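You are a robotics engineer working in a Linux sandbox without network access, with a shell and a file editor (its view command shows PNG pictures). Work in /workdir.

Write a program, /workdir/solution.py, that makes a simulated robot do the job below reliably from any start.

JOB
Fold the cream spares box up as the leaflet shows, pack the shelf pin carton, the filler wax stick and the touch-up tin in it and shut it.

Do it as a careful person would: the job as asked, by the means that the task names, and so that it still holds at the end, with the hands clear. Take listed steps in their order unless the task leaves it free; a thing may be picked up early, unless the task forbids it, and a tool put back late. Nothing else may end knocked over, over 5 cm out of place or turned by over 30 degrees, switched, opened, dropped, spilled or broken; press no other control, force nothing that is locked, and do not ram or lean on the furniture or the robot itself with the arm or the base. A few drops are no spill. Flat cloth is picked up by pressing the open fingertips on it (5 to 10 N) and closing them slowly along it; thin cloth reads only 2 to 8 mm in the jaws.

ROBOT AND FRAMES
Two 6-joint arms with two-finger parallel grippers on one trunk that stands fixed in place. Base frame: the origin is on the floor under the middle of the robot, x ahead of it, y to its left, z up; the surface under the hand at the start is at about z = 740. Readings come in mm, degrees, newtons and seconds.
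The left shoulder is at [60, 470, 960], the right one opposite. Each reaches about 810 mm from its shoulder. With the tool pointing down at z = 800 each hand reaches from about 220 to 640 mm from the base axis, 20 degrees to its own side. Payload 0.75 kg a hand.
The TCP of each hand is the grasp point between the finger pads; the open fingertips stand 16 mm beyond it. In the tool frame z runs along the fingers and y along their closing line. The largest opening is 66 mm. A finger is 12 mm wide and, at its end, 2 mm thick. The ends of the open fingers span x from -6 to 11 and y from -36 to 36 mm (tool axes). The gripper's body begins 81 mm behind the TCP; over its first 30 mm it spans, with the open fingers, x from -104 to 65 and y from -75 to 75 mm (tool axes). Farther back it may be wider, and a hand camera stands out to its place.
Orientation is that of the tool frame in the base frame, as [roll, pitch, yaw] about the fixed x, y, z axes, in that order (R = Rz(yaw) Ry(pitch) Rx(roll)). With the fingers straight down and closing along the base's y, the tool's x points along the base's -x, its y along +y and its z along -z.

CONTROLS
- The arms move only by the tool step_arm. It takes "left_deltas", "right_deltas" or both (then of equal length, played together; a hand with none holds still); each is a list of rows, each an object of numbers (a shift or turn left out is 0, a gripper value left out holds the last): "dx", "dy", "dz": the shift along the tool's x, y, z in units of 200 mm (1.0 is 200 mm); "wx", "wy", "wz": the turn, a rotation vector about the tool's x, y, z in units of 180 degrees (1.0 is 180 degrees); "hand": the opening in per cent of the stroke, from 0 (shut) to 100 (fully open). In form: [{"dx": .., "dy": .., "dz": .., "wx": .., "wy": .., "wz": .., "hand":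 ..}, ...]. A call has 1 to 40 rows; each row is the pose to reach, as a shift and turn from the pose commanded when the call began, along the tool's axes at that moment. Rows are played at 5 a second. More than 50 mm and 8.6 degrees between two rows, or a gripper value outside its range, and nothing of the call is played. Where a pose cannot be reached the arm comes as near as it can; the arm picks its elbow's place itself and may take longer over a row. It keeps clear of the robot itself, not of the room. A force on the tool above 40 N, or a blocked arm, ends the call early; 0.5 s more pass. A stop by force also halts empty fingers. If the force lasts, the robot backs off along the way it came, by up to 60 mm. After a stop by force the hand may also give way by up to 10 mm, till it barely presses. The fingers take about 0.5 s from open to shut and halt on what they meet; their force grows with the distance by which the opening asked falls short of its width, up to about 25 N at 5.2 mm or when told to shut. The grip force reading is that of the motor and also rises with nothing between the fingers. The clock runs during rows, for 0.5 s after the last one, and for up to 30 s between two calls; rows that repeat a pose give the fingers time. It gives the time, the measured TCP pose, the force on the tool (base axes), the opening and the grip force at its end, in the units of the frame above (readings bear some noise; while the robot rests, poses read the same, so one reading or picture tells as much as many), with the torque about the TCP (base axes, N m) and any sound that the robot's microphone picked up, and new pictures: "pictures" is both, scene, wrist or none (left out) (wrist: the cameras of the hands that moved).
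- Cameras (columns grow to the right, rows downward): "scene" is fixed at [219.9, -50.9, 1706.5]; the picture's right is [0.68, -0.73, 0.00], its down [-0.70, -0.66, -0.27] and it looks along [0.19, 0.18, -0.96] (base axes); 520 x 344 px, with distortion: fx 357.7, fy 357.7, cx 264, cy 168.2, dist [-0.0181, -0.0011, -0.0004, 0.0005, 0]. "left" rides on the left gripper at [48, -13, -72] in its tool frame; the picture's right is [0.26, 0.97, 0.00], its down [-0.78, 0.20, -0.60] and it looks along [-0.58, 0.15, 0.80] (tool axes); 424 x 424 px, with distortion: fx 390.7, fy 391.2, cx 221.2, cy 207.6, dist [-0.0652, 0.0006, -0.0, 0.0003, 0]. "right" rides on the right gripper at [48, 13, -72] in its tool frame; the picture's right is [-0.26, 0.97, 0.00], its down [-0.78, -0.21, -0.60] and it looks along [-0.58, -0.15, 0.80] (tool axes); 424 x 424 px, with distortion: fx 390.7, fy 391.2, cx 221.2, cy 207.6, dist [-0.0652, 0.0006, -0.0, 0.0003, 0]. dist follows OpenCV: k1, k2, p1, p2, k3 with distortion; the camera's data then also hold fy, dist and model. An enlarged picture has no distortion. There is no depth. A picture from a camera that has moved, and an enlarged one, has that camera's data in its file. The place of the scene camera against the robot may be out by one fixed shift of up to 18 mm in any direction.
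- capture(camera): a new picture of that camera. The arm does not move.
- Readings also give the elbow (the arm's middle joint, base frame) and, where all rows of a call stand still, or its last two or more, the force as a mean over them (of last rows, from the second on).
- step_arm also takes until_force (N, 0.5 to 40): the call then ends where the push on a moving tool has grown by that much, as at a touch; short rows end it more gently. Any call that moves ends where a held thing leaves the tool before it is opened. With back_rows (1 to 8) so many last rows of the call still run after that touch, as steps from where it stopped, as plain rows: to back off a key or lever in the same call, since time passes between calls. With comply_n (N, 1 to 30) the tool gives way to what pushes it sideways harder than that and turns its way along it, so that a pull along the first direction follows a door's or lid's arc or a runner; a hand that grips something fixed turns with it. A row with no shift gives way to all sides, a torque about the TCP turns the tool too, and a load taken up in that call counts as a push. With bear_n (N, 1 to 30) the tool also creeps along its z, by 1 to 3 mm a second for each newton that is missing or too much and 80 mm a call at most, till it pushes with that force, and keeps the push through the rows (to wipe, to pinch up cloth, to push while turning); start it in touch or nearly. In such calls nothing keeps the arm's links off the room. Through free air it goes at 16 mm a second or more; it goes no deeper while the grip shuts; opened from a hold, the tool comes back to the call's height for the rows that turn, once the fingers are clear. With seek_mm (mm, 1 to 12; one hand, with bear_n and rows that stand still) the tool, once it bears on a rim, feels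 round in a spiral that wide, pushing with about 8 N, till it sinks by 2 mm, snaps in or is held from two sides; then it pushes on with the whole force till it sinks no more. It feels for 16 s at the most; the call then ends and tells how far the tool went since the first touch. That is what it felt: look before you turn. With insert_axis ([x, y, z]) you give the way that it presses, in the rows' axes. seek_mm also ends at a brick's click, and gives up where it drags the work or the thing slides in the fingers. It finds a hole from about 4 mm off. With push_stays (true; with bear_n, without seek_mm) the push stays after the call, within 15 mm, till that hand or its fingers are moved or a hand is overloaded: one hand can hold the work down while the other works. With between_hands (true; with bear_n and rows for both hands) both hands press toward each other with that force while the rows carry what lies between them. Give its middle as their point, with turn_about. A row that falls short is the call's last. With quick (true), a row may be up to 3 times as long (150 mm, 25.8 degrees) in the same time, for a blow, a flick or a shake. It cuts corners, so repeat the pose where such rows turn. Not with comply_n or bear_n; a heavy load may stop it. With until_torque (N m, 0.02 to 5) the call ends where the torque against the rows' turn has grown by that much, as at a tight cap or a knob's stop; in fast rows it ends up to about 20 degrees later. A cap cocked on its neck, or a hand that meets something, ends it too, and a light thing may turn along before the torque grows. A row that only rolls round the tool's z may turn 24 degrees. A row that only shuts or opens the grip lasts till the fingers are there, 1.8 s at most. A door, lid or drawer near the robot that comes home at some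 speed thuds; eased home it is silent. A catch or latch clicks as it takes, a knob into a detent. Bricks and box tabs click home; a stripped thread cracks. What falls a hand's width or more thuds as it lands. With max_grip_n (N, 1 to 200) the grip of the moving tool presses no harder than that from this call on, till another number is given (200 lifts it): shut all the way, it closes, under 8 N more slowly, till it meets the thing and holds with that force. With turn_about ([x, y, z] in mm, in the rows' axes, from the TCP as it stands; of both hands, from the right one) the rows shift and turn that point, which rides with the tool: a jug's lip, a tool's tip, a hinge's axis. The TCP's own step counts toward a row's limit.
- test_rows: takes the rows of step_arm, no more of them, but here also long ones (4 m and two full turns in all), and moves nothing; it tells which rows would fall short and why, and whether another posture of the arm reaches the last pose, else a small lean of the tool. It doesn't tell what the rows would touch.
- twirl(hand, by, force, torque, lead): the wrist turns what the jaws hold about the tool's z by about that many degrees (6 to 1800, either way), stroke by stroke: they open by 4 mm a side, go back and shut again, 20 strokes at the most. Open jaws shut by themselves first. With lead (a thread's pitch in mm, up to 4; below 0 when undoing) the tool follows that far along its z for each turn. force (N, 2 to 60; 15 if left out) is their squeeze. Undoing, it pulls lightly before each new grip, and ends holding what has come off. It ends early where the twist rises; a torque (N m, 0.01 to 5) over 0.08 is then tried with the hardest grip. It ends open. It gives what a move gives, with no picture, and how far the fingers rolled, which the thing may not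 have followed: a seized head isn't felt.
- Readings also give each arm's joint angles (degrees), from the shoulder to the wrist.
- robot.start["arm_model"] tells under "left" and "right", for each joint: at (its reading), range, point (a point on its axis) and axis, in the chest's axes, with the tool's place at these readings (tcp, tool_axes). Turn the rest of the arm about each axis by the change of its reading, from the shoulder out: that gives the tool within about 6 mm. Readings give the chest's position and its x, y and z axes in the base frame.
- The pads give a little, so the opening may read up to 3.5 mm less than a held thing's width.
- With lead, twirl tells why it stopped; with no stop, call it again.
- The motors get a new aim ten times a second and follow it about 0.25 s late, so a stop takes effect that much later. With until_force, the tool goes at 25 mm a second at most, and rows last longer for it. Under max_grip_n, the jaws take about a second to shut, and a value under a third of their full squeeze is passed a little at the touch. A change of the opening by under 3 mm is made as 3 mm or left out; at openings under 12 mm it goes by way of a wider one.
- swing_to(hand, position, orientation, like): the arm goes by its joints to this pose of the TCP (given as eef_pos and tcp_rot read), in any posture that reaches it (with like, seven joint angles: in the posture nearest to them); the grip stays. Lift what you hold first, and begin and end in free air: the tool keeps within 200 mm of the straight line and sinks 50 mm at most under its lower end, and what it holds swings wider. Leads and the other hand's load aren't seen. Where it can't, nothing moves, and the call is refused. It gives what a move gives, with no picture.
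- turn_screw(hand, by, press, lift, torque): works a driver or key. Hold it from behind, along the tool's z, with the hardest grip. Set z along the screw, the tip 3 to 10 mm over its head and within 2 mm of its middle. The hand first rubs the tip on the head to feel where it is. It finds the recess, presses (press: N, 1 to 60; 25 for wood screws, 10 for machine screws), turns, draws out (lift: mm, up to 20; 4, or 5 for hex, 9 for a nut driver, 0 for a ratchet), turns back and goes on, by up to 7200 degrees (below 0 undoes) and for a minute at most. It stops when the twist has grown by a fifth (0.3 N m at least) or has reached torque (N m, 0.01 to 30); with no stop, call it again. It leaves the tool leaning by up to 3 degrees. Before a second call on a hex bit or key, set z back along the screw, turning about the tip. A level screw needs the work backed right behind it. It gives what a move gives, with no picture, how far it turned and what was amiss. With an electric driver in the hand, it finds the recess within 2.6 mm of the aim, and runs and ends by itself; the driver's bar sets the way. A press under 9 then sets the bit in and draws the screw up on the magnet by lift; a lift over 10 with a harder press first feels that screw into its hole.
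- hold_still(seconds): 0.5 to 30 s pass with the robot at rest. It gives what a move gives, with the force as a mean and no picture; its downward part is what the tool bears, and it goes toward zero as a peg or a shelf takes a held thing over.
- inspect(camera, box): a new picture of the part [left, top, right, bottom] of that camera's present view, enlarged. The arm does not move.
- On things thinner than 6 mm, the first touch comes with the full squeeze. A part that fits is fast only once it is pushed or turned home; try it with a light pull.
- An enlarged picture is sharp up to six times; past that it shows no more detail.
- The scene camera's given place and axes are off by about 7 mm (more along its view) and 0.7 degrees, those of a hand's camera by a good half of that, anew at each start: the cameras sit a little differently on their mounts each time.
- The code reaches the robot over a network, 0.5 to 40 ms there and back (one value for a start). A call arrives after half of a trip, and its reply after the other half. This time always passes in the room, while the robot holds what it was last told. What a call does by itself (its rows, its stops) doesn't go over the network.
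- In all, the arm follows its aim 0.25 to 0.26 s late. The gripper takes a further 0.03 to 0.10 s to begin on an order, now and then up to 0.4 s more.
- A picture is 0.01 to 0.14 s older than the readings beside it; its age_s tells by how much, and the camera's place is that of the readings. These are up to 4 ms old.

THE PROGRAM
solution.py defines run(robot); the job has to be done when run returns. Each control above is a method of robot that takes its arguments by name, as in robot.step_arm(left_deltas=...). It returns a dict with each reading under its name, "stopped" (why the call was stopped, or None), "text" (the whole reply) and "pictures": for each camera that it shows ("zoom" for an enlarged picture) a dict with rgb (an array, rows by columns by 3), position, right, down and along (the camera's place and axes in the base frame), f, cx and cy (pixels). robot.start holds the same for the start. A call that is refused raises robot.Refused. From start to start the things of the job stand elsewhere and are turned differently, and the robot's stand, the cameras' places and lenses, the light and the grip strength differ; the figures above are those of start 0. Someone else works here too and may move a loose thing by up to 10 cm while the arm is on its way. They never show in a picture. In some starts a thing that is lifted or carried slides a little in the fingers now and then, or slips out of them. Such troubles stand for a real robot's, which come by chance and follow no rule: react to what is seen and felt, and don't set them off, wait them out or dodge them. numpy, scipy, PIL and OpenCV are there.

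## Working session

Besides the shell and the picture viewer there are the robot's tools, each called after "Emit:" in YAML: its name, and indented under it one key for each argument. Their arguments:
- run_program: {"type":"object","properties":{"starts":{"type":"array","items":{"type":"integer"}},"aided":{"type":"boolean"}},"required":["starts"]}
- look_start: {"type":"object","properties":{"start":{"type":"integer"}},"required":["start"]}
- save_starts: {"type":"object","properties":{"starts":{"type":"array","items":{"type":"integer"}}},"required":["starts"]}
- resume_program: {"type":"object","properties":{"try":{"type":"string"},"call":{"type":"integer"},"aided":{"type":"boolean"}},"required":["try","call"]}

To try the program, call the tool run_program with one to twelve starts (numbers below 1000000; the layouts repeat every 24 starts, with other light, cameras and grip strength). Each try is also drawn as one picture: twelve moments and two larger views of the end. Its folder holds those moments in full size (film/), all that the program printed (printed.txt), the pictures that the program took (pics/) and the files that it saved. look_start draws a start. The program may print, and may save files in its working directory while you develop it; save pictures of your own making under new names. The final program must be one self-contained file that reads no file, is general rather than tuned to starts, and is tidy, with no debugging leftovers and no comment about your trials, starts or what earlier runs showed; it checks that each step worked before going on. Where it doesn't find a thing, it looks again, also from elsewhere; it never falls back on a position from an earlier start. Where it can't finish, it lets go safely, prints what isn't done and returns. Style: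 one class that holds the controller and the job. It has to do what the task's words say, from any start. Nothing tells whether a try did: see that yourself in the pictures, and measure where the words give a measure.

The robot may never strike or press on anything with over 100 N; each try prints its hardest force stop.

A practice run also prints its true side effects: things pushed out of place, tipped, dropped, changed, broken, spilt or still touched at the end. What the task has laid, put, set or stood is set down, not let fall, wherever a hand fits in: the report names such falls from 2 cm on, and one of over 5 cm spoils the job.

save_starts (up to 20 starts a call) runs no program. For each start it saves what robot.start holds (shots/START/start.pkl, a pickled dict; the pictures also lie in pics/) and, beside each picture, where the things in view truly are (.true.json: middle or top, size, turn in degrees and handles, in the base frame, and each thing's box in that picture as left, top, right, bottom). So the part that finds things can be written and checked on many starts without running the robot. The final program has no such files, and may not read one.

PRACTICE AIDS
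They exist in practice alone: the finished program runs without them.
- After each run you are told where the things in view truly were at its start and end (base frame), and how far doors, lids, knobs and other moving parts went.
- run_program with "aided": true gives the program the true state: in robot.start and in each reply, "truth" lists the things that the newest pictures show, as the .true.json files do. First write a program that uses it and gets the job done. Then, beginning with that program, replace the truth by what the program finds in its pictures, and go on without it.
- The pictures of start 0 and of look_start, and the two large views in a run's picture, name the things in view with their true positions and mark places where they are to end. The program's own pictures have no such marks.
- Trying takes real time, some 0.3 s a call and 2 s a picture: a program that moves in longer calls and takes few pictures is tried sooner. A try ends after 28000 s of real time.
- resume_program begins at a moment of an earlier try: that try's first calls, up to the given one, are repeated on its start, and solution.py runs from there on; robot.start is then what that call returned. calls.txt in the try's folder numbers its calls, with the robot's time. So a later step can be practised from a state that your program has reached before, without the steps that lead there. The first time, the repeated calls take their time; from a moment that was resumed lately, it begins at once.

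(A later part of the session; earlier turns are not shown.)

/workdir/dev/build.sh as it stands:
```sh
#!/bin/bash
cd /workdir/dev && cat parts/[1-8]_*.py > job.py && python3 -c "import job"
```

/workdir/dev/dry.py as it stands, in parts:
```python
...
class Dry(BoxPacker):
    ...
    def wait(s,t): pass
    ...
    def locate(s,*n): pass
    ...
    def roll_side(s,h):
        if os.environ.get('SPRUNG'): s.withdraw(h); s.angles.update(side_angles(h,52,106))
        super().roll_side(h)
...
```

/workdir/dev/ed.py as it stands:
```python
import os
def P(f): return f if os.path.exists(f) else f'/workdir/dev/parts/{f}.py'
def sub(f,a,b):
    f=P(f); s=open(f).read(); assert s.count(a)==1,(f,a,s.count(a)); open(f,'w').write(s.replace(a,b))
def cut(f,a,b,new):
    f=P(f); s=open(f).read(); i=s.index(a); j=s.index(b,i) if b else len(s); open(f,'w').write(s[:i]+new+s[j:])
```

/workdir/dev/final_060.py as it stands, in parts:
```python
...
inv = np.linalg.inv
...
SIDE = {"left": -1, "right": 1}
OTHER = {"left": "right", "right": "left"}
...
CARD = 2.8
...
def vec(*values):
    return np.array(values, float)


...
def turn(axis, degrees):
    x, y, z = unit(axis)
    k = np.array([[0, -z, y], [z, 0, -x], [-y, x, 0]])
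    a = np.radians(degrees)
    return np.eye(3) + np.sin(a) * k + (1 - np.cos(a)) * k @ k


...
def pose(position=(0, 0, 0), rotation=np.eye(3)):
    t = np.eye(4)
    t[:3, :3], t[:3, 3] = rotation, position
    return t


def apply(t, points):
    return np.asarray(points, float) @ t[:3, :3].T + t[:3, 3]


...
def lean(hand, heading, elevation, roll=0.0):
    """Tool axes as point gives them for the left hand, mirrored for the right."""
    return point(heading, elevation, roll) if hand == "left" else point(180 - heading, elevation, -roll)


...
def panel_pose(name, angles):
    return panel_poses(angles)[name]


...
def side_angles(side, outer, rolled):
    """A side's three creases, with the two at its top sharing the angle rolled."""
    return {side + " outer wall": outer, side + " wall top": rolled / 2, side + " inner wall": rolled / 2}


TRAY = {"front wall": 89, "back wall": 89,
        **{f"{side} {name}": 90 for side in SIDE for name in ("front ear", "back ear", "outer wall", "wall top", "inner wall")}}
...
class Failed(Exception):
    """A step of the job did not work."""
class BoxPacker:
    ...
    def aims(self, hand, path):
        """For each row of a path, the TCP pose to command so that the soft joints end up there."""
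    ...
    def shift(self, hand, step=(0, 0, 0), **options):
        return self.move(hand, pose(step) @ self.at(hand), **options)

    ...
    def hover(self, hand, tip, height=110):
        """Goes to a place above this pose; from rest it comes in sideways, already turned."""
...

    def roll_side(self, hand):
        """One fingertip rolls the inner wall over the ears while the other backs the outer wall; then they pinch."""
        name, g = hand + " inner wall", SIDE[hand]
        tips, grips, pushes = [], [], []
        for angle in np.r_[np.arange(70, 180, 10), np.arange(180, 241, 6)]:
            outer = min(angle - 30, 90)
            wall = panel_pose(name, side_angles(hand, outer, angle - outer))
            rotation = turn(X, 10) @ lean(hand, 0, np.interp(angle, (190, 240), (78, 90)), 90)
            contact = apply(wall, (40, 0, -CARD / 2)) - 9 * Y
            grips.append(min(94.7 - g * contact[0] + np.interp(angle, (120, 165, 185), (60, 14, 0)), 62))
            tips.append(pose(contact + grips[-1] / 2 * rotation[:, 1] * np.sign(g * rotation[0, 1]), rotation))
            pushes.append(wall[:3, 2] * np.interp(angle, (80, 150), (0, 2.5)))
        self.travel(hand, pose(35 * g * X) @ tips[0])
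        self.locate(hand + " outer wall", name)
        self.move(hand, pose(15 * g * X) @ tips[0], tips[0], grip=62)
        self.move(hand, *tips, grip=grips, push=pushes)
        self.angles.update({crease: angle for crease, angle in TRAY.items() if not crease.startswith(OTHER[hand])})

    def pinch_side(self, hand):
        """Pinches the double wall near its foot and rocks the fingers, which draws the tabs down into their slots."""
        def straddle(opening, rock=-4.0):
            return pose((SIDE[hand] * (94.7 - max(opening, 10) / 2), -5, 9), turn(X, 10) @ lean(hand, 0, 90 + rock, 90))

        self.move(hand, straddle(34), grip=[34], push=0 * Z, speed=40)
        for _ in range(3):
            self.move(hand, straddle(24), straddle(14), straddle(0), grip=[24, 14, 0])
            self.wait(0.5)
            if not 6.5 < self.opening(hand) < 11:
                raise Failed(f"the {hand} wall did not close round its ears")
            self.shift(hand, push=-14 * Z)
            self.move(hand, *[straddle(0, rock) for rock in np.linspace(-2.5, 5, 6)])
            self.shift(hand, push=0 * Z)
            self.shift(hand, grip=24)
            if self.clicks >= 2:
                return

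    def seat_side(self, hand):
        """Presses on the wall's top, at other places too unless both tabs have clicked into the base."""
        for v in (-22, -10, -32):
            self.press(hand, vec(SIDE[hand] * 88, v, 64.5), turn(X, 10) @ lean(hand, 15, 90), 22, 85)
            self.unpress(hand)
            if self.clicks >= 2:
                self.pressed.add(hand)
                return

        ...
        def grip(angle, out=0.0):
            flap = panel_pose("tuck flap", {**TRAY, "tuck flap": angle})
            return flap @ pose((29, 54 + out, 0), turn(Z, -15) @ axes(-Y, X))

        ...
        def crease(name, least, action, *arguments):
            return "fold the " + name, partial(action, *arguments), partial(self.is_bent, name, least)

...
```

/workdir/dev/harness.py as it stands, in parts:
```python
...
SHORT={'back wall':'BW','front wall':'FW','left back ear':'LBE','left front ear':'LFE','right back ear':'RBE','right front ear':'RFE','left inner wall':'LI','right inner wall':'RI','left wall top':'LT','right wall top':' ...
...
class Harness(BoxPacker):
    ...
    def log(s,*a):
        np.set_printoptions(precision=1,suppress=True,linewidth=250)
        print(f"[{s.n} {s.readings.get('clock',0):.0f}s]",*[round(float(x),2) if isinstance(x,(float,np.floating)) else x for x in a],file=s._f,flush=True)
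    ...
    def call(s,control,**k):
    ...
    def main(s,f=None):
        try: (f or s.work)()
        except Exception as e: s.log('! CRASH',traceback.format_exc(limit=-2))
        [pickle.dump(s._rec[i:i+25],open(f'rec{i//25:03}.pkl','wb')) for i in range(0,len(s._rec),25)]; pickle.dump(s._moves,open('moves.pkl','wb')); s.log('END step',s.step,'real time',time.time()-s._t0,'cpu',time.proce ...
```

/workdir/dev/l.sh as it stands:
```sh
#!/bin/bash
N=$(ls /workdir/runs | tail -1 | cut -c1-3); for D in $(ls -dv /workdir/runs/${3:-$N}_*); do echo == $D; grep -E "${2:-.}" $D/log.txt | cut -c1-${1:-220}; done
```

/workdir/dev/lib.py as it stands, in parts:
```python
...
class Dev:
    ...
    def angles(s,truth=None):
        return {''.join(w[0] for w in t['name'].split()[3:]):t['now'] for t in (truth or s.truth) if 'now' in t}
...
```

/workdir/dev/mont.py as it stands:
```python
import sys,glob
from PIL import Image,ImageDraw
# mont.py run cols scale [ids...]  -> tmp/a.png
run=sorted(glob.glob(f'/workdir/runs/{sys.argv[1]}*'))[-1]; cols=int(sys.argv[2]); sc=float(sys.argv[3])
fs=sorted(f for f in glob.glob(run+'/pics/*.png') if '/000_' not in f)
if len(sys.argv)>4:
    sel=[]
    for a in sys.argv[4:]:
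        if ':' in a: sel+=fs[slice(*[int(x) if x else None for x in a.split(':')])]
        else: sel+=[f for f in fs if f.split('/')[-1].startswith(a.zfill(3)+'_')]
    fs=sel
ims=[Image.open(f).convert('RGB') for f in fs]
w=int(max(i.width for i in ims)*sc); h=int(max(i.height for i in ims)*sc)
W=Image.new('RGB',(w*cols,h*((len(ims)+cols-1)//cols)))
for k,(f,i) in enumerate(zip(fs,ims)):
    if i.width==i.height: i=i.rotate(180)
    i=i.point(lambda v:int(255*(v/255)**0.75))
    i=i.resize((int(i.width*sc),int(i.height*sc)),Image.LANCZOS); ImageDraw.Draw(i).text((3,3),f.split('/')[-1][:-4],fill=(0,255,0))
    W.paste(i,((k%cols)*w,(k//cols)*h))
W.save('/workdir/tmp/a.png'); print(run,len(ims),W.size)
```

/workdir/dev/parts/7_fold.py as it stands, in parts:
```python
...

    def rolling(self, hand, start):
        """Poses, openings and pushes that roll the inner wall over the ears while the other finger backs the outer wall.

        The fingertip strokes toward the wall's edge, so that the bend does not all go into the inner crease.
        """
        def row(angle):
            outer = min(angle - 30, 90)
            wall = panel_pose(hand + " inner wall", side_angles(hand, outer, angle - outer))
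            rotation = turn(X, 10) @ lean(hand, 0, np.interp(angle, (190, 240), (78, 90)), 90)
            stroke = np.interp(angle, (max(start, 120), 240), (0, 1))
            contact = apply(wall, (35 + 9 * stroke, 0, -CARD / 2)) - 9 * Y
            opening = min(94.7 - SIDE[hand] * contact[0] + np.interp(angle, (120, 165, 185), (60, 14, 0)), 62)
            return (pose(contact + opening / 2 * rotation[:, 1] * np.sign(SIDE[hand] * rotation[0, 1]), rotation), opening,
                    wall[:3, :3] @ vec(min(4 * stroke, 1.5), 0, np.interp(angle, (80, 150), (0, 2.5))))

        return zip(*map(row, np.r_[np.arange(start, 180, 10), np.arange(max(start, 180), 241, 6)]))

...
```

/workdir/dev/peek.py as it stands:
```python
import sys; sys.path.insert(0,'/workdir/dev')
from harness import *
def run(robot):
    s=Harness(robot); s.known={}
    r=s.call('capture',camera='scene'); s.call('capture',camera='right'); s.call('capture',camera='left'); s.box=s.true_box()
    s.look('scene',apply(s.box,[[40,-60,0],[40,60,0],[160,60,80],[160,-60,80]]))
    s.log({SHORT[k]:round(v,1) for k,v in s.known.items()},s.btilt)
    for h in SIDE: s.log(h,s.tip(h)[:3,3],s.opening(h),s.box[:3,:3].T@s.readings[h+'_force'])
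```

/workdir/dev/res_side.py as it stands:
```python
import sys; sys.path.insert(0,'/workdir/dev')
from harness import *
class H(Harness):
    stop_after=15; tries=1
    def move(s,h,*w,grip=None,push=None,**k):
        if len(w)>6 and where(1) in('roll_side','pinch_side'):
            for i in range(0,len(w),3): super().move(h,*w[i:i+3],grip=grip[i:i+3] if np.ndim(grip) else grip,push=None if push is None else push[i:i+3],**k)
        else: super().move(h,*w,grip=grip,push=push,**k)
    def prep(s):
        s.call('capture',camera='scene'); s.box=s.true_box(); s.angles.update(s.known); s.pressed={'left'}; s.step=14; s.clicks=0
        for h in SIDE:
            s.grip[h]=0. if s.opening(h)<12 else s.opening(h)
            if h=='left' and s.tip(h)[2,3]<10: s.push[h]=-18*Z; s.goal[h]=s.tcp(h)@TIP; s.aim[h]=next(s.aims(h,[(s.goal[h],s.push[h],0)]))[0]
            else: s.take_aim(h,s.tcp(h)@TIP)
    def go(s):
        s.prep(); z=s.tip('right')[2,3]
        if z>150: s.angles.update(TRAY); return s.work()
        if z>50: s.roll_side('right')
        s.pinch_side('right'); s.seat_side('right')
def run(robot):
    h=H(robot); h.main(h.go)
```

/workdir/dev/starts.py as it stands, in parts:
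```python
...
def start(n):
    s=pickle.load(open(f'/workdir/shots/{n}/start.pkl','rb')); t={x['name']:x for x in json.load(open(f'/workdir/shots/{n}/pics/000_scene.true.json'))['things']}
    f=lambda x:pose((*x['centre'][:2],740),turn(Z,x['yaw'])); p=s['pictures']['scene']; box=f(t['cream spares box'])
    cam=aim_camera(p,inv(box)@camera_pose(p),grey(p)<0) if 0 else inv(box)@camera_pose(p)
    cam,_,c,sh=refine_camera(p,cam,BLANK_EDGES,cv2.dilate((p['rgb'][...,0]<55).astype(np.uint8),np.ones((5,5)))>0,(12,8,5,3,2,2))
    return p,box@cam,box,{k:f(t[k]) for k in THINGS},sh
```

```bash
cd /workdir/dev && ./l.sh 200 | head -42
```

```text
== /workdir/runs/069_start250
[124 916s] resumed /workdir/runs/064_start250/ck_124_s15_953.6_366.pkl 916.4_346
[126 917s] == 12 16
[127 918s]  .  r [83.  -5.8 23.6] e [ 0.3 -0.8 -0.4] F [ 4 -4  4] w 24.1 RT=31 RI=128
[128 920s]  .  r [86.  -6.  23.9] e [-3.7 -1.  -0.1] F [-11   5  -6] w 17.1 RT=35 RI=131
[130 923s]  .  r [88.9 -5.8 23. ] e [-0.8 -0.8 -1. ] F [-7  4 -3] w 11.9 RT=48 RI=126
[131 925s]  .  r [90.  -5.9 13.1] e [ 0.3 -0.9 -2.9] F [-2  0 15] w 8.8 RT=59 RI=120
[132 927s]  .  r [92.1 -6.  11.9] e [ 2.4 -1.  -4.1] F [ 9 -3 12] w 11.9 RT=61 RI=119
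[133 929s]  .  r [92.4 -6.1 12.2] e [ 2.7 -1.1 -3.8] F [ 4 -2  3] w 11.9
[134 930s]  .  r [90.6 -6.  12. ] e [ 0.9 -1.  -4. ] F [ 1 -1  0] w 24.1 RT=54
[134 930s] == 16 22
[135 931s]  .  r [83.6 -7.8 21.9] e [ 0.9 -2.8 -2.1] F [-6  3 -1] w 24.1 RT=46 RI=114
[136 932s]  .  r [89.  -7.6 22.8] e [-0.7 -2.6 -1.2] F [-7  4  0] w 10.8 RT=51 RO=90 RI=124
[138 935s]  .  r [90.1 -7.7 22.6] e [ 0.4 -2.7 -1.4] F [-5  1  1] w 8.8
[139 937s]  .  r [89.9 -7.  17.9] e [ 0.2 -2.   4.9] F [ 6 -4 29] w 9.1 RT=61 RI=119
[140 939s]  .  r [91.9 -6.6 14.3] e [ 2.2 -1.6  1.3] F [11 -6 23] w 11.5
[141 941s]  .  r [92.2 -6.7 14.6] e [ 2.5 -1.7  1.6] F [13 -6 10] w 11.5
[142 942s]  .  r [88.4 -5.8 13.8] e [-1.3 -0.8  0.8] F [ 3 -2  3] w 23.4 RT=53 RI=116
[142 942s] == 20 26
[143 943s]  .  r [83.8 -6.6 20.6] e [ 1.1 -1.6 -3.4] F [-7  4 -6] w 24.1 RT=48 RI=114
[144 944s]  .  r [89.5 -6.7 20.8] e [-0.2 -1.7 -3.2] F [-7  4  0] w 10.1 RT=53 RO=90 RI=124
[146 947s]  .  r [90.2 -6.8 20.6] e [ 0.5 -1.8 -3.4] F [-9  4  4] w 8.8
[147 950s]  .  r [89.7 -6.2 17.6] e [ 0.  -1.2  6.6] F [ 6 -6 33] w 8.8 RT=61 RI=119
[148 952s]  .  r [91.8 -5.6 13.7] e [ 2.1 -0.6  2.7] F [13 -6 28] w 11.5
[149 955s]  .  r [92.1 -5.7 14. ] e [ 2.4 -0.7  3. ] F [16 -7 10] w 11.5
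[150 955s]  .  r [88.3 -5.5 12.8] e [-1.4 -0.5  1.8] F [ 5 -2  2] w 23.8 RT=54 RI=116
[150 955s] END step 14 real time 71.76 cpu 0.53
```

```bash
cd /workdir/dev && python3 - <<'EOF'
from ed import *
cut('7_fold','''    def rolling(self, hand, start):''','''    def seat_side(self, hand):''','''    def roll_side(self, hand):
        """One fingertip rolls the inner wall over the ears while the other backs the outer wall.

        It strokes toward the wall's edge, so that the bend does not all go into the inner crease.
        A side that has been rolled before and has sprung back is first stood up again as a whole.
        """
        name, g = hand + " inner wall", SIDE[hand]

        def row(angle):
            outer = min(angle - 30, 90)
            wall = panel_pose(name, side_angles(hand, outer, angle - outer))
            rotation = turn(X, 10) @ lean(hand, 0, np.interp(angle, (190, 240), (78, 90)), 90)
            contact = apply(wall, (np.interp(angle, (120, 240), (35, 45)), 0, -CARD / 2)) - 9 * Y
            opening = np.interp(angle, (170, 200), (54, 94.7 - g * contact[0]))
            push = vec(np.interp(angle, (120, 165), (0, 1.5)), 0, np.interp(angle, (80, 150), (0, 2.5)))
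            return pose(contact, rotation) @ pose(opening / 2 * np.sign(g * rotation[0, 1]) * Y), opening, wall[:3, :3] @ push

        self.locate(hand + " outer wall", name)
        sprung = self.angles[hand + " wall top"] + self.angles[name] > 70
        tips, grips, pushes = zip(*map(row, np.r_[192:241:3] if sprung else np.r_[70:150:8, 150:241:3]))
        foot = pose((93.3 * g, 0, CARD / 2))
        way = ([foot @ pose(rotation=turn(Y, g * angle)) @ inv(foot) @ tips[0] for angle in range(54, -1, -6)] if sprung
               else [pose(out * g * X) @ tips[0] for out in (35, 35, 15, 0)])
        self.hover(hand, way[0], way[0][2, 3] + 40 * sprung)
        self.move(hand, *way, grip=grips[0])
        self.move(hand, *tips, grip=grips, push=pushes)
        self.angles.update({crease: angle for crease, angle in TRAY.items() if not crease.startswith(OTHER[hand])})

    def pinch_side(self, hand):
        """Pinches the double wall near its foot and rocks the fingers, which draws the tabs down into their slots."""
        def straddle(opening, rock=-4.0):
            return pose((SIDE[hand] * (94.7 - max(opening, 10) / 2), -5, 9), turn(X, 10) @ lean(hand, 0, 90 + rock, 90))

        self.move(hand, straddle(34), grip=[34], push=0 * Z, speed=40)
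        for _ in range(4):
            self.move(hand, straddle(24), straddle(14), straddle(0), grip=[24, 14, 0])
            self.wait(0.5)
            if not 6.5 < self.opening(hand) < 11:
                raise Failed(f"the {hand} wall did not close round its ears")
            self.shift(hand, push=-14 * Z)
            self.move(hand, *[straddle(0, rock) for rock in np.linspace(-2.5, 5, 6)])
            self.shift(hand, push=0 * Z)
            self.shift(hand, grip=24)
            if self.clicks >= 2:
                return

''')
EOF
./build.sh;  python3 dry.py '[18]' 'roll_side' 8; SPRUNG=1 python3 dry.py '[18]' 'roll_side' 8; cat res_side.py > ../solution.py && cat >> ../solution.py <<'EOF'
import final_060
class H(H):
    def move(s,*a,grip=None,**k):
        if np.ndim(grip) and len(grip)>15: grip=[grip[0]]*2+list(grip[:-3])+[grip[-1]]
        Harness.move(s,*a,grip=grip,**k)
    def travel(s,*a): pass
    def go(s):
        s.prep(); final_060.BoxPacker.roll_side(s,'right')
EOF
```

```text
18 carton>[330, 340] stick>[490, 340] tin>[330, -340] carton>l stick>l tin>r 
   roll_side/hover/travel r.d405-tuck flap=6 r.finger-right front ear=0
   fold_side/roll_side r.d405-tuck flap=6 r.finger-right front ear=0 l.finger-left wall top=1 l.finger-left outer wall=1 r.finger-right outer wall=1 r.finger-right wall top=1
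18 carton>[330, 340] stick>[490, 340] tin>[330, -340] carton>l stick>l tin>r 
   fold_side/roll_side/hover r.d405-tuck flap=6 r.finger-right front ear=0
   fold_side/roll_side r.d405-tuck flap=6 r.finger-right front ear=0 l.q6=5 l.finger-left wall top=1 l.finger-left outer wall=1 r.q6=5 r.finger-right outer wall=3 r.finger-right wall top=1
```

Emit:
resume_program:
  try: "060_start250"
  call: 590
  aided: true

```text
start 250: the program ran to its end; ended at 917 s after 5 calls; force stops 0; side effects: sp box is still touched; sp box right inner is still touched; picture: runs/070_start250/film.png
truly, at the start (base frame, mm): cream spares box middle [333.0, 141.0, 741.0], turned -110.0 degrees; shelf pin carton middle [327.0, 438.0, 749.0], turned 164.0 degrees; cream spares box inside top [337.0, 139.0, 743.0], turned -110.0 degrees; filler wax stick middle [455.0, 389.0, 748.0], turned -88.0 degrees; touch-up tin middle [430.0, -120.0, 750.0], turned -75.0 degrees; cream spares box left inner wall middle [400.0, 320.0, 741.0], turned to 0.0 degrees (shut 90.0, open 0.0); cream spares box left wall top middle [388.0, 289.0, 741.0], turned to 0.0 degrees (shut 90.0, open 0.0); cream spares box right wall top middle [279.0, -8.0, 741.0], turned to 0.0 degrees (shut 90.0, open 0.0); cream spares box left front ear middle [295.0, 276.0, 741.0], turned to -0.0 degrees (shut 90.0, open 0.0); cream spares box right outer wall middle [290.0, 24.0, 741.0], turned to -0.0 degrees (shut 90.0, open 0.0); cream spares box right inner wall middle [267.0, -39.0, 741.0], turned to 0.0 degrees (shut 90.0, open 0.0); cream spares box left outer wall middle [376.0, 257.0, 741.0], turned to -0.0 degrees (shut 90.0, open 0.0); cream spares box right back ear middle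 [372.0, 5.0, 741.0], turned to 0.0 degrees (shut 90.0, open 0.0); cream spares box right front ear middle [216.0, 63.0, 741.0], turned to -0.0 degrees (shut 90.0, open 0.0); cream spares box left back ear middle [451.0, 218.0, 741.0], turned to 0.0 degrees (shut 90.0, open 0.0); cream spares box right lid wing middle [455.0, -16.0, 741.0], turned to 0.0 degrees (shut 90.0, open 0.0)
truly, at the end (base frame, mm): cream spares box middle [354.0, 6.0, 741.0], turned -92.0 degrees; shelf pin carton middle [327.0, 438.0, 749.0], turned 164.0 degrees; cream spares box inside top [358.0, 6.0, 743.0], turned -92.0 degrees; filler wax stick middle [455.0, 389.0, 748.0], turned -88.0 degrees; touch-up tin middle [491.0, -292.0, 750.0], turned -83.0 degrees; cream spares box right inner wall middle [352.0, -67.0, 776.0], turned to 53.0 degrees (shut 90.0, open 0.0); cream spares box right outer wall middle [351.0, -88.0, 772.0], turned to 88.9 degrees (shut 90.0, open 0.0); cream spares box right wall top middle [351.0, -85.0, 802.0], turned to 97.9 degrees (shut 90.0, open 0.0); cream spares box right front ear middle [320.0, -83.0, 771.0], turned to 90.2 degrees (shut 90.0, open 0.0); cream spares box right back ear middle [383.0, -85.0, 772.0], turned to 90.2 degrees (shut 90.0, open 0.0); cream spares box left inner wall middle [357.0, 92.0, 773.0], turned to 91.3 degrees (shut 90.0, open 0.0); cream spares box front wall middle [299.0, 8.0, 772.0], turned to 88.0 degrees (shut 90.0, open 0.0); cream spares box left outer wall middle [357.0, 99.0, 772.0], turned to 89.5 degrees (shut 90.0, open 0.0); cream spares box left wall top middle [357.0, 96.0, 803.0], turned to 88.0 degrees (shut 90.0, open 0.0); cream spares box back wall middle [409.0, 4.0, 772.0], turned to 87.3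 degrees (shut 90.0, open 0.0); cream spares box right lid wing middle [410.0, -100.0, 855.0], turned to 0.0 degrees (shut 90.0, open 0.0)
truly, parts that move: cream spares box left inner wall turns from 90 (shut) to 0 (open) degrees: 0 at the start, 0 to 91.3 on the way, 91.3 at the end; cream spares box left wall top turns from 90 (shut) to 0 (open) degrees: 0 at the start, 0 to 88 on the way, 88 at the end; cream spares box right wall top turns from 90 (shut) to 0 (open) degrees: 0 at the start, 0 to 97.9 on the way, 97.9 at the end; cream spares box left front ear turns from 90 (shut) to 0 (open) degrees: -0 at the start, -0 to -0 on the way, -0 at the end; cream spares box right outer wall turns from 90 (shut) to 0 (open) degrees: -0 at the start, -0 to 88.9 on the way, 88.9 at the end; cream spares box right inner wall turns from 90 (shut) to 0 (open) degrees: 0 at the start, 0 to 53 on the way, 53 at the end; cream spares box left outer wall turns from 90 (shut) to 0 (open) degrees: -0 at the start, -0 to 89.5 on the way, 89.5 at the end; cream spares box right back ear turns from 90 (shut) to 0 (open) degrees: 0 at the start, 0 to 90.2 on the way, 90.2 at the end
```

```bash
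cd /workdir/dev && ./l.sh 200 | head -12
```

```text
== /workdir/runs/070_start250
[124 909s] resumed /workdir/runs/064_start250/ck_124_s15_953.6_366.pkl 908.9_346
[127 910s]   V locate mis=0.003 [-0.   0.5  0.2] RO=49/50 RI=21/20
[128 912s]  .  r [157.3  -8.7  82.8] e [ 0.5  0.4 -1. ] F [ 5 -3  1] w 61.9 RO=68 RI=22
[129 918s]  .  r [82.1 -7.5 29.1] e [ 2.1  1.5 -1.1] F [ 4 -3  4] w 29.0 RT=98 RO=89 RI=53 RFE=90
[129 918s] END step 14 real time 16.9 cpu 1.74
```

```bash
cd /workdir && cp dev/peek.py solution.py; for s in 240 242 243 244 246 247 248 250 252 253 254 260; do python3 - $s <<'EOF'
import sys,re
L=[l.split() for l in open(f'/workdir/runs/060_start{sys.argv[1]}/calls.txt') if l[0].isdigit()]
k=''.join({'inspect':'i','step_arm':'s','hold_still':'h','capture':'c','swing_to':'w'}[l[3]] for l in L); t=[float(l[1]) for l in L]
print(sys.argv[1],*[(m.start()+1,[round(t[i]-t[i-1],1) for i in range(m.start()-1,m.start()+5)]) for m in re.finditer('sissssh',k)])
EOF
done
```

```text
240 (520, [3.6, 7.0, 0.0, 2.4, 5.4, 1.1]) (582, [0.7, 7.0, 0.0, 2.3, 5.9, 1.1])
242 (554, [3.5, 7.0, 0.0, 2.4, 5.3, 1.2]) (622, [0.7, 7.0, 0.0, 2.1, 5.3, 1.1])
243 (543, [3.6, 6.9, 0.0, 2.5, 5.3, 1.6]) (605, [0.7, 7.0, 0.0, 2.1, 5.9, 1.1])
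244 (565, [3.6, 6.9, 0.1, 2.9, 5.8, 1.2]) (627, [0.7, 7.1, 0.0, 2.1, 5.9, 1.1])
246 (540, [3.5, 6.9, 0.0, 2.5, 5.9, 1.1]) (602, [0.7, 6.9, 0.0, 2.2, 5.3, 1.1])
247 (520, [3.5, 7.0, 0.0, 2.3, 5.4, 1.1]) (582, [0.7, 6.9, 0.0, 2.1, 5.4, 1.2])
248 (570, [3.5, 7.1, 0.0, 2.5, 5.8, 1.2]) (638, [0.8, 6.9, 0.0, 2.3, 5.9, 1.1])
250 (527, [3.6, 6.9, 0.1, 2.3, 5.3, 1.7]) (589, [0.7, 7.0, 0.0, 2.2, 5.3, 1.1])
252 (583, [3.6, 6.9, 0.0, 2.6, 5.3, 1.2]) (645, [0.7, 7.1, 0.0, 2.2, 5.8, 1.1])
253 (521, [3.6, 6.9, 0.1, 2.5, 5.8, 1.1]) (583, [0.7, 7.0, 0.0, 2.2, 6.1, 1.1])
254 (547, [3.6, 6.9, 0.0, 2.5, 5.4, 1.1]) (609, [0.7, 6.9, 0.0, 2.2, 5.8, 1.7])
260 (545, [3.6, 6.9, 0.1, 2.4, 5.9, 1.1]) (607, [0.8, 7.0, 0.0, 2.2, 5.9, 1.1])
```

Emit:
resume_program:
  try: "060_start250"
  call: 591
  aided: true

```text
start 250: the program ran to its end; ended at 911 s after 4 calls; force stops 0; side effects: sp box is still touched; sp box right inner is still touched; picture: runs/071_start250/film.png
truly, at the start (base frame, mm): cream spares box middle [333.0, 141.0, 741.0], turned -110.0 degrees; shelf pin carton middle [327.0, 438.0, 749.0], turned 164.0 degrees; cream spares box inside top [337.0, 139.0, 743.0], turned -110.0 degrees; filler wax stick middle [455.0, 389.0, 748.0], turned -88.0 degrees; touch-up tin middle [430.0, -120.0, 750.0], turned -75.0 degrees; cream spares box left inner wall middle [400.0, 320.0, 741.0], turned to 0.0 degrees (shut 90.0, open 0.0); cream spares box left wall top middle [388.0, 289.0, 741.0], turned to 0.0 degrees (shut 90.0, open 0.0); cream spares box right wall top middle [279.0, -8.0, 741.0], turned to 0.0 degrees (shut 90.0, open 0.0); cream spares box left front ear middle [295.0, 276.0, 741.0], turned to -0.0 degrees (shut 90.0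, open 0.0); cream spares box right outer wall middle [290.0, 24.0, 741.0], turned to -0.0 degrees (shut 90.0, open 0.0); cream spares box right inner wall middle [267.0, -39.0, 741.0], turned to 0.0 degrees (shut 90.0, open 0.0); cream spares box left outer wall middle [376.0, 257.0, 741.0], turned to -0.0 degrees (shut 90.0, open 0.0); cream spares box right back ear middle [372.0, 5.0, 741.0], turned to 0.0 degrees (shut 90.0, open 0.0); cream spares box right front ear middle [216.0, 63.0, 741.0], turned to -0.0 degrees (shut 90.0, open 0.0); cream spares box left back ear middle [451.0, 218.0, 741.0], turned to 0.0 degrees (shut 90.0, open 0.0); cream spares box right lid wing middle [455.0, -16.0, 741.0], turned to 0.0 degrees (shut 90.0, open 0.0)
truly, at the end (base frame, mm): cream spares box middle [354.0, 6.0, 741.0], turned -92.0 degrees; shelf pin carton middle [327.0, 438.0, 749.0], turned 164.0 degrees; cream spares box inside top [358.0, 6.0, 743.0], turned -92.0 degrees; filler wax stick middle [455.0, 389.0, 748.0], turned -88.0 degrees; touch-up tin middle [491.0, -292.0, 750.0], turned -83.0 degrees; cream spares box right inner wall middle [350.0, -112.0, 834.0], turned to 22.1 degrees (shut 90.0, open 0.0); cream spares box left inner wall middle [357.0, 92.0, 773.0], turned to 91.3 degrees (shut 90.0, open 0.0); cream spares box front wall middle [299.0, 8.0, 772.0], turned to 88.0 degrees (shut 90.0, open 0.0); cream spares box right wall top middle [350.0, -112.0, 801.0], turned to 2.4 degrees (shut 90.0, open 0.0); cream spares box left outer wall middle [357.0, 100.0, 772.0], turned to 89.5 degrees (shut 90.0, open 0.0); cream spares box left wall top middle [357.0, 96.0, 803.0], turned to 88.0 degrees (shut 90.0, open 0.0); cream spares box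 back wall middle [409.0, 4.0, 772.0], turned to 87.3 degrees (shut 90.0, open 0.0); cream spares box right outer wall middle [350.0, -99.0, 770.0], turned to 67.7 degrees (shut 90.0, open 0.0); cream spares box right lid wing middle [410.0, -100.0, 855.0], turned to 0.0 degrees (shut 90.0, open 0.0); cream spares box right front ear middle [320.0, -80.0, 771.0], turned to 96.5 degrees (shut 90.0, open 0.0); cream spares box right back ear middle [383.0, -85.0, 772.0], turned to 90.1 degrees (shut 90.0, open 0.0)
truly, parts that move: cream spares box left inner wall turns from 90 (shut) to 0 (open) degrees: 0 at the start, 0 to 91.3 on the way, 91.3 at the end; cream spares box left wall top turns from 90 (shut) to 0 (open) degrees: 0 at the start, 0 to 88 on the way, 88 at the end; cream spares box right wall top turns from 90 (shut) to 0 (open) degrees: 0 at the start, 0 to 2.4 on the way, 2.4 at the end; cream spares box left front ear turns from 90 (shut) to 0 (open) degrees: -0 at the start, -0 to -0 on the way, -0 at the end; cream spares box right outer wall turns from 90 (shut) to 0 (open) degrees: -0 at the start, -0 to 67.7 on the way, 67.7 at the end; cream spares box right inner wall turns from 90 (shut) to 0 (open) degrees: 0 at the start, 0 to 22.1 on the way, 22.1 at the end; cream spares box left outer wall turns from 90 (shut) to 0 (open) degrees: -0 at the start, -0 to 89.5 on the way, 89.5 at the end; cream spares box right back ear turns from 90 (shut) to 0 (open) degrees: 0 at the start, 0 to 90.1 on the way, 90.1 at the end
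```

```bash
cd /workdir/dev && ./l.sh 300 | head; cd ..; python3 dev/mont.py 071 3 0.9 1:
```

```text
== /workdir/runs/071_start250
[124 911s] resumed /workdir/runs/064_start250/ck_124_s15_953.6_366.pkl 911.1_346
[128 911s] {'RI': 22.1, 'LI': 91.3, 'FW': 88.0, 'RT': 2.4, 'LO': 89.5, 'LT': 88.0, 'BW': 87.3, 'RO': 67.6, 'RW': 0.0, 'RFE': 96.5, 'RBE': 90.1} 0
[128 911s] left [-33.6  -6.    3.2] 0.0 [-4.2 -2.4 23.9]
[128 911s] right [158.5  -8.2  83.4] 61.9 [ 4.7 -3.2  1.9]
/workdir/runs/071_start250 3 (1404, 381)
```

View /workdir/tmp/a.png

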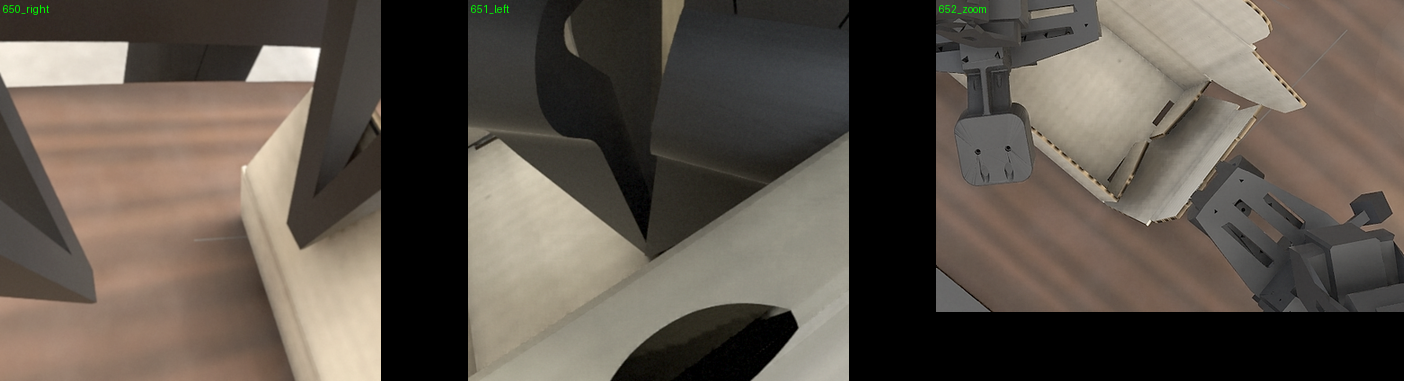

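```bash
cd /workdir/dev && cat > res_old.py <<'EOF'
import sys; sys.path.insert(0,'/workdir/dev')
from harness import *
import final_060
K=99
class H(Harness):
    def locate(s,*a): pass
    def travel(s,h,t): s.goal[h]=s.box@t; s.push[h]=np.zeros(3); s.grip[h]=0.
    def play(s,paths,**k):
        p=paths['right']
        if len(p)<15:
            s.aim['right'],s.drag['right']=list(s.aims('right',p))[-1]; s.goal['right'],s.push['right'],s.grip['right']=p[-1]
        else:
            s.log([round(r[2]) for r in p]); super().play({'right':p[:K]})
    def go(s):
        s.box=s.gauge@pose((354,6.3,740),turn(Z,-91.8)); final_060.BoxPacker.roll_side(s,'right'); s.known={}; s.call('capture',camera='scene'); s.log({SHORT[k]:round(v,1) for k,v in s.known.items()})
def run(robot):
    h=H(robot); h.main(h.go)
EOF
cp res_old.py ../solution.py
```

```text
(no output)
```

Emit:
resume_program:
  try: "060_start250"
  call: 591
  aided: true

```text
start 250: the program ran to its end; ended at 917 s after 2 calls; force stops 0; side effects: sp box is still touched; sp box right inner is still touched; picture: runs/072_start250/film.png
truly, at the start (base frame, mm): cream spares box middle [333.0, 141.0, 741.0], turned -110.0 degrees; shelf pin carton middle [327.0, 438.0, 749.0], turned 164.0 degrees; cream spares box inside top [337.0, 139.0, 743.0], turned -110.0 degrees; filler wax stick middle [455.0, 389.0, 748.0], turned -88.0 degrees; touch-up tin middle [430.0, -120.0, 750.0], turned -75.0 degrees; cream spares box left inner wall middle [400.0, 320.0, 741.0], turned to 0.0 degrees (shut 90.0, open 0.0); cream spares box left wall top middle [388.0, 289.0, 741.0], turned to 0.0 degrees (shut 90.0, open 0.0); cream spares box right wall top middle [279.0, -8.0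, 741.0], turned to 0.0 degrees (shut 90.0, open 0.0); cream spares box left front ear middle [295.0, 276.0, 741.0], turned to -0.0 degrees (shut 90.0, open 0.0); cream spares box right outer wall middle [290.0, 24.0, 741.0], turned to -0.0 degrees (shut 90.0, open 0.0); cream spares box right inner wall middle [267.0, -39.0, 741.0], turned to 0.0 degrees (shut 90.0, open 0.0); cream spares box left outer wall middle [376.0, 257.0, 741.0], turned to -0.0 degrees (shut 90.0, open 0.0); cream spares box right back ear middle [372.0, 5.0, 741.0], turned to 0.0 degrees (shut 90.0, open 0.0); cream spares box right front ear middle [216.0, 63.0, 741.0], turned to -0.0 degrees (shut 90.0, open 0.0); cream spares box left back ear middle [451.0, 218.0, 741.0], turned to 0.0 degrees (shut 90.0, open 0.0); cream spares box right lid wing middle [455.0, -16.0, 741.0], turned to 0.0 degrees (shut 90.0, open 0.0)
truly, at the end (base frame, mm): cream spares box middle [354.0, 6.0, 741.0], turned -92.0 degrees; shelf pin carton middle [327.0, 438.0, 749.0], turned 164.0 degrees; cream spares box inside top [358.0, 6.0, 743.0], turned -92.0 degrees; filler wax stick middle [455.0, 389.0, 748.0], turned -88.0 degrees; touch-up tin middle [491.0, -292.0, 750.0], turned -83.0 degrees; cream spares box right inner wall middle [351.0, -71.0, 782.0], turned to 119.9 degrees (shut 90.0, open 0.0); cream spares box right outer wall middle [351.0, -88.0, 772.0], turned to 88.9 degrees (shut 90.0, open 0.0); cream spares box right front ear middle [320.0, -83.0, 771.0], turned to 90.2 degrees (shut 90.0, open 0.0); cream spares box right wall top middle [351.0, -87.0, 805.0], turned to 33.7 degrees (shut 90.0, open 0.0); cream spares box right back ear middle [383.0, -85.0, 772.0], turned to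 90.1 degrees (shut 90.0, open 0.0); cream spares box left inner wall middle [357.0, 92.0, 773.0], turned to 91.3 degrees (shut 90.0, open 0.0); cream spares box front wall middle [299.0, 8.0, 772.0], turned to 88.0 degrees (shut 90.0, open 0.0); cream spares box left outer wall middle [357.0, 99.0, 772.0], turned to 89.5 degrees (shut 90.0, open 0.0); cream spares box left wall top middle [357.0, 96.0, 803.0], turned to 88.0 degrees (shut 90.0, open 0.0); cream spares box back wall middle [409.0, 4.0, 772.0], turned to 87.3 degrees (shut 90.0, open 0.0); cream spares box right lid wing middle [410.0, -100.0, 855.0], turned to 0.0 degrees (shut 90.0, open 0.0)
truly, parts that move: cream spares box left inner wall turns from 90 (shut) to 0 (open) degrees: 0 at the start, 0 to 91.3 on the way, 91.3 at the end; cream spares box left wall top turns from 90 (shut) to 0 (open) degrees: 0 at the start, 0 to 88 on the way, 88 at the end; cream spares box right wall top turns from 90 (shut) to 0 (open) degrees: 0 at the start, 0 to 33.7 on the way, 33.7 at the end; cream spares box left front ear turns from 90 (shut) to 0 (open) degrees: -0 at the start, -0 to -0 on the way, -0 at the end; cream spares box right outer wall turns from 90 (shut) to 0 (open) degrees: -0 at the start, -0 to 88.9 on the way, 88.9 at the end; cream spares box right inner wall turns from 90 (shut) to 0 (open) degrees: 0 at the start, 0 to 119.9 on the way, 119.9 at the end; cream spares box left outer wall turns from 90 (shut) to 0 (open) degrees: -0 at the start, -0 to 89.5 on the way, 89.5 at the end; cream spares box right back ear turns from 90 (shut) to 0 (open) degrees: 0 at the start, 0 to 90.1 on the way, 90.1 at the end
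```

```bash
cd /workdir/dev && ./l.sh 300 | head
```

```text
== /workdir/runs/072_start250
[124 911s] resumed /workdir/runs/064_start250/ck_124_s15_953.6_366.pkl 911.1_346
[124 911s] [-4, 11, 28, 46, 62, 62, 62, 62, 62, 62, 55, 50, 46, 46, 45, 44, 43, 41, 38, 36, 33, 29]
[125 917s]  .  r [84.2 -7.2 29.1] e [ 4.1  1.8 -1.1] F [ 5 -2  2] w 29.7 RT=34 RI=120 BW=87
[126 917s] {'RI': 119.9, 'RO': 88.9, 'RFE': 90.2, 'RT': 33.7, 'RBE': 90.1, 'LI': 91.3, 'FW': 88.0, 'LO': 89.5, 'LT': 88.0, 'BW': 87.3, 'RW': 0.0}
[126 917s] END step 15 real time 10.47 cpu 0.57
```

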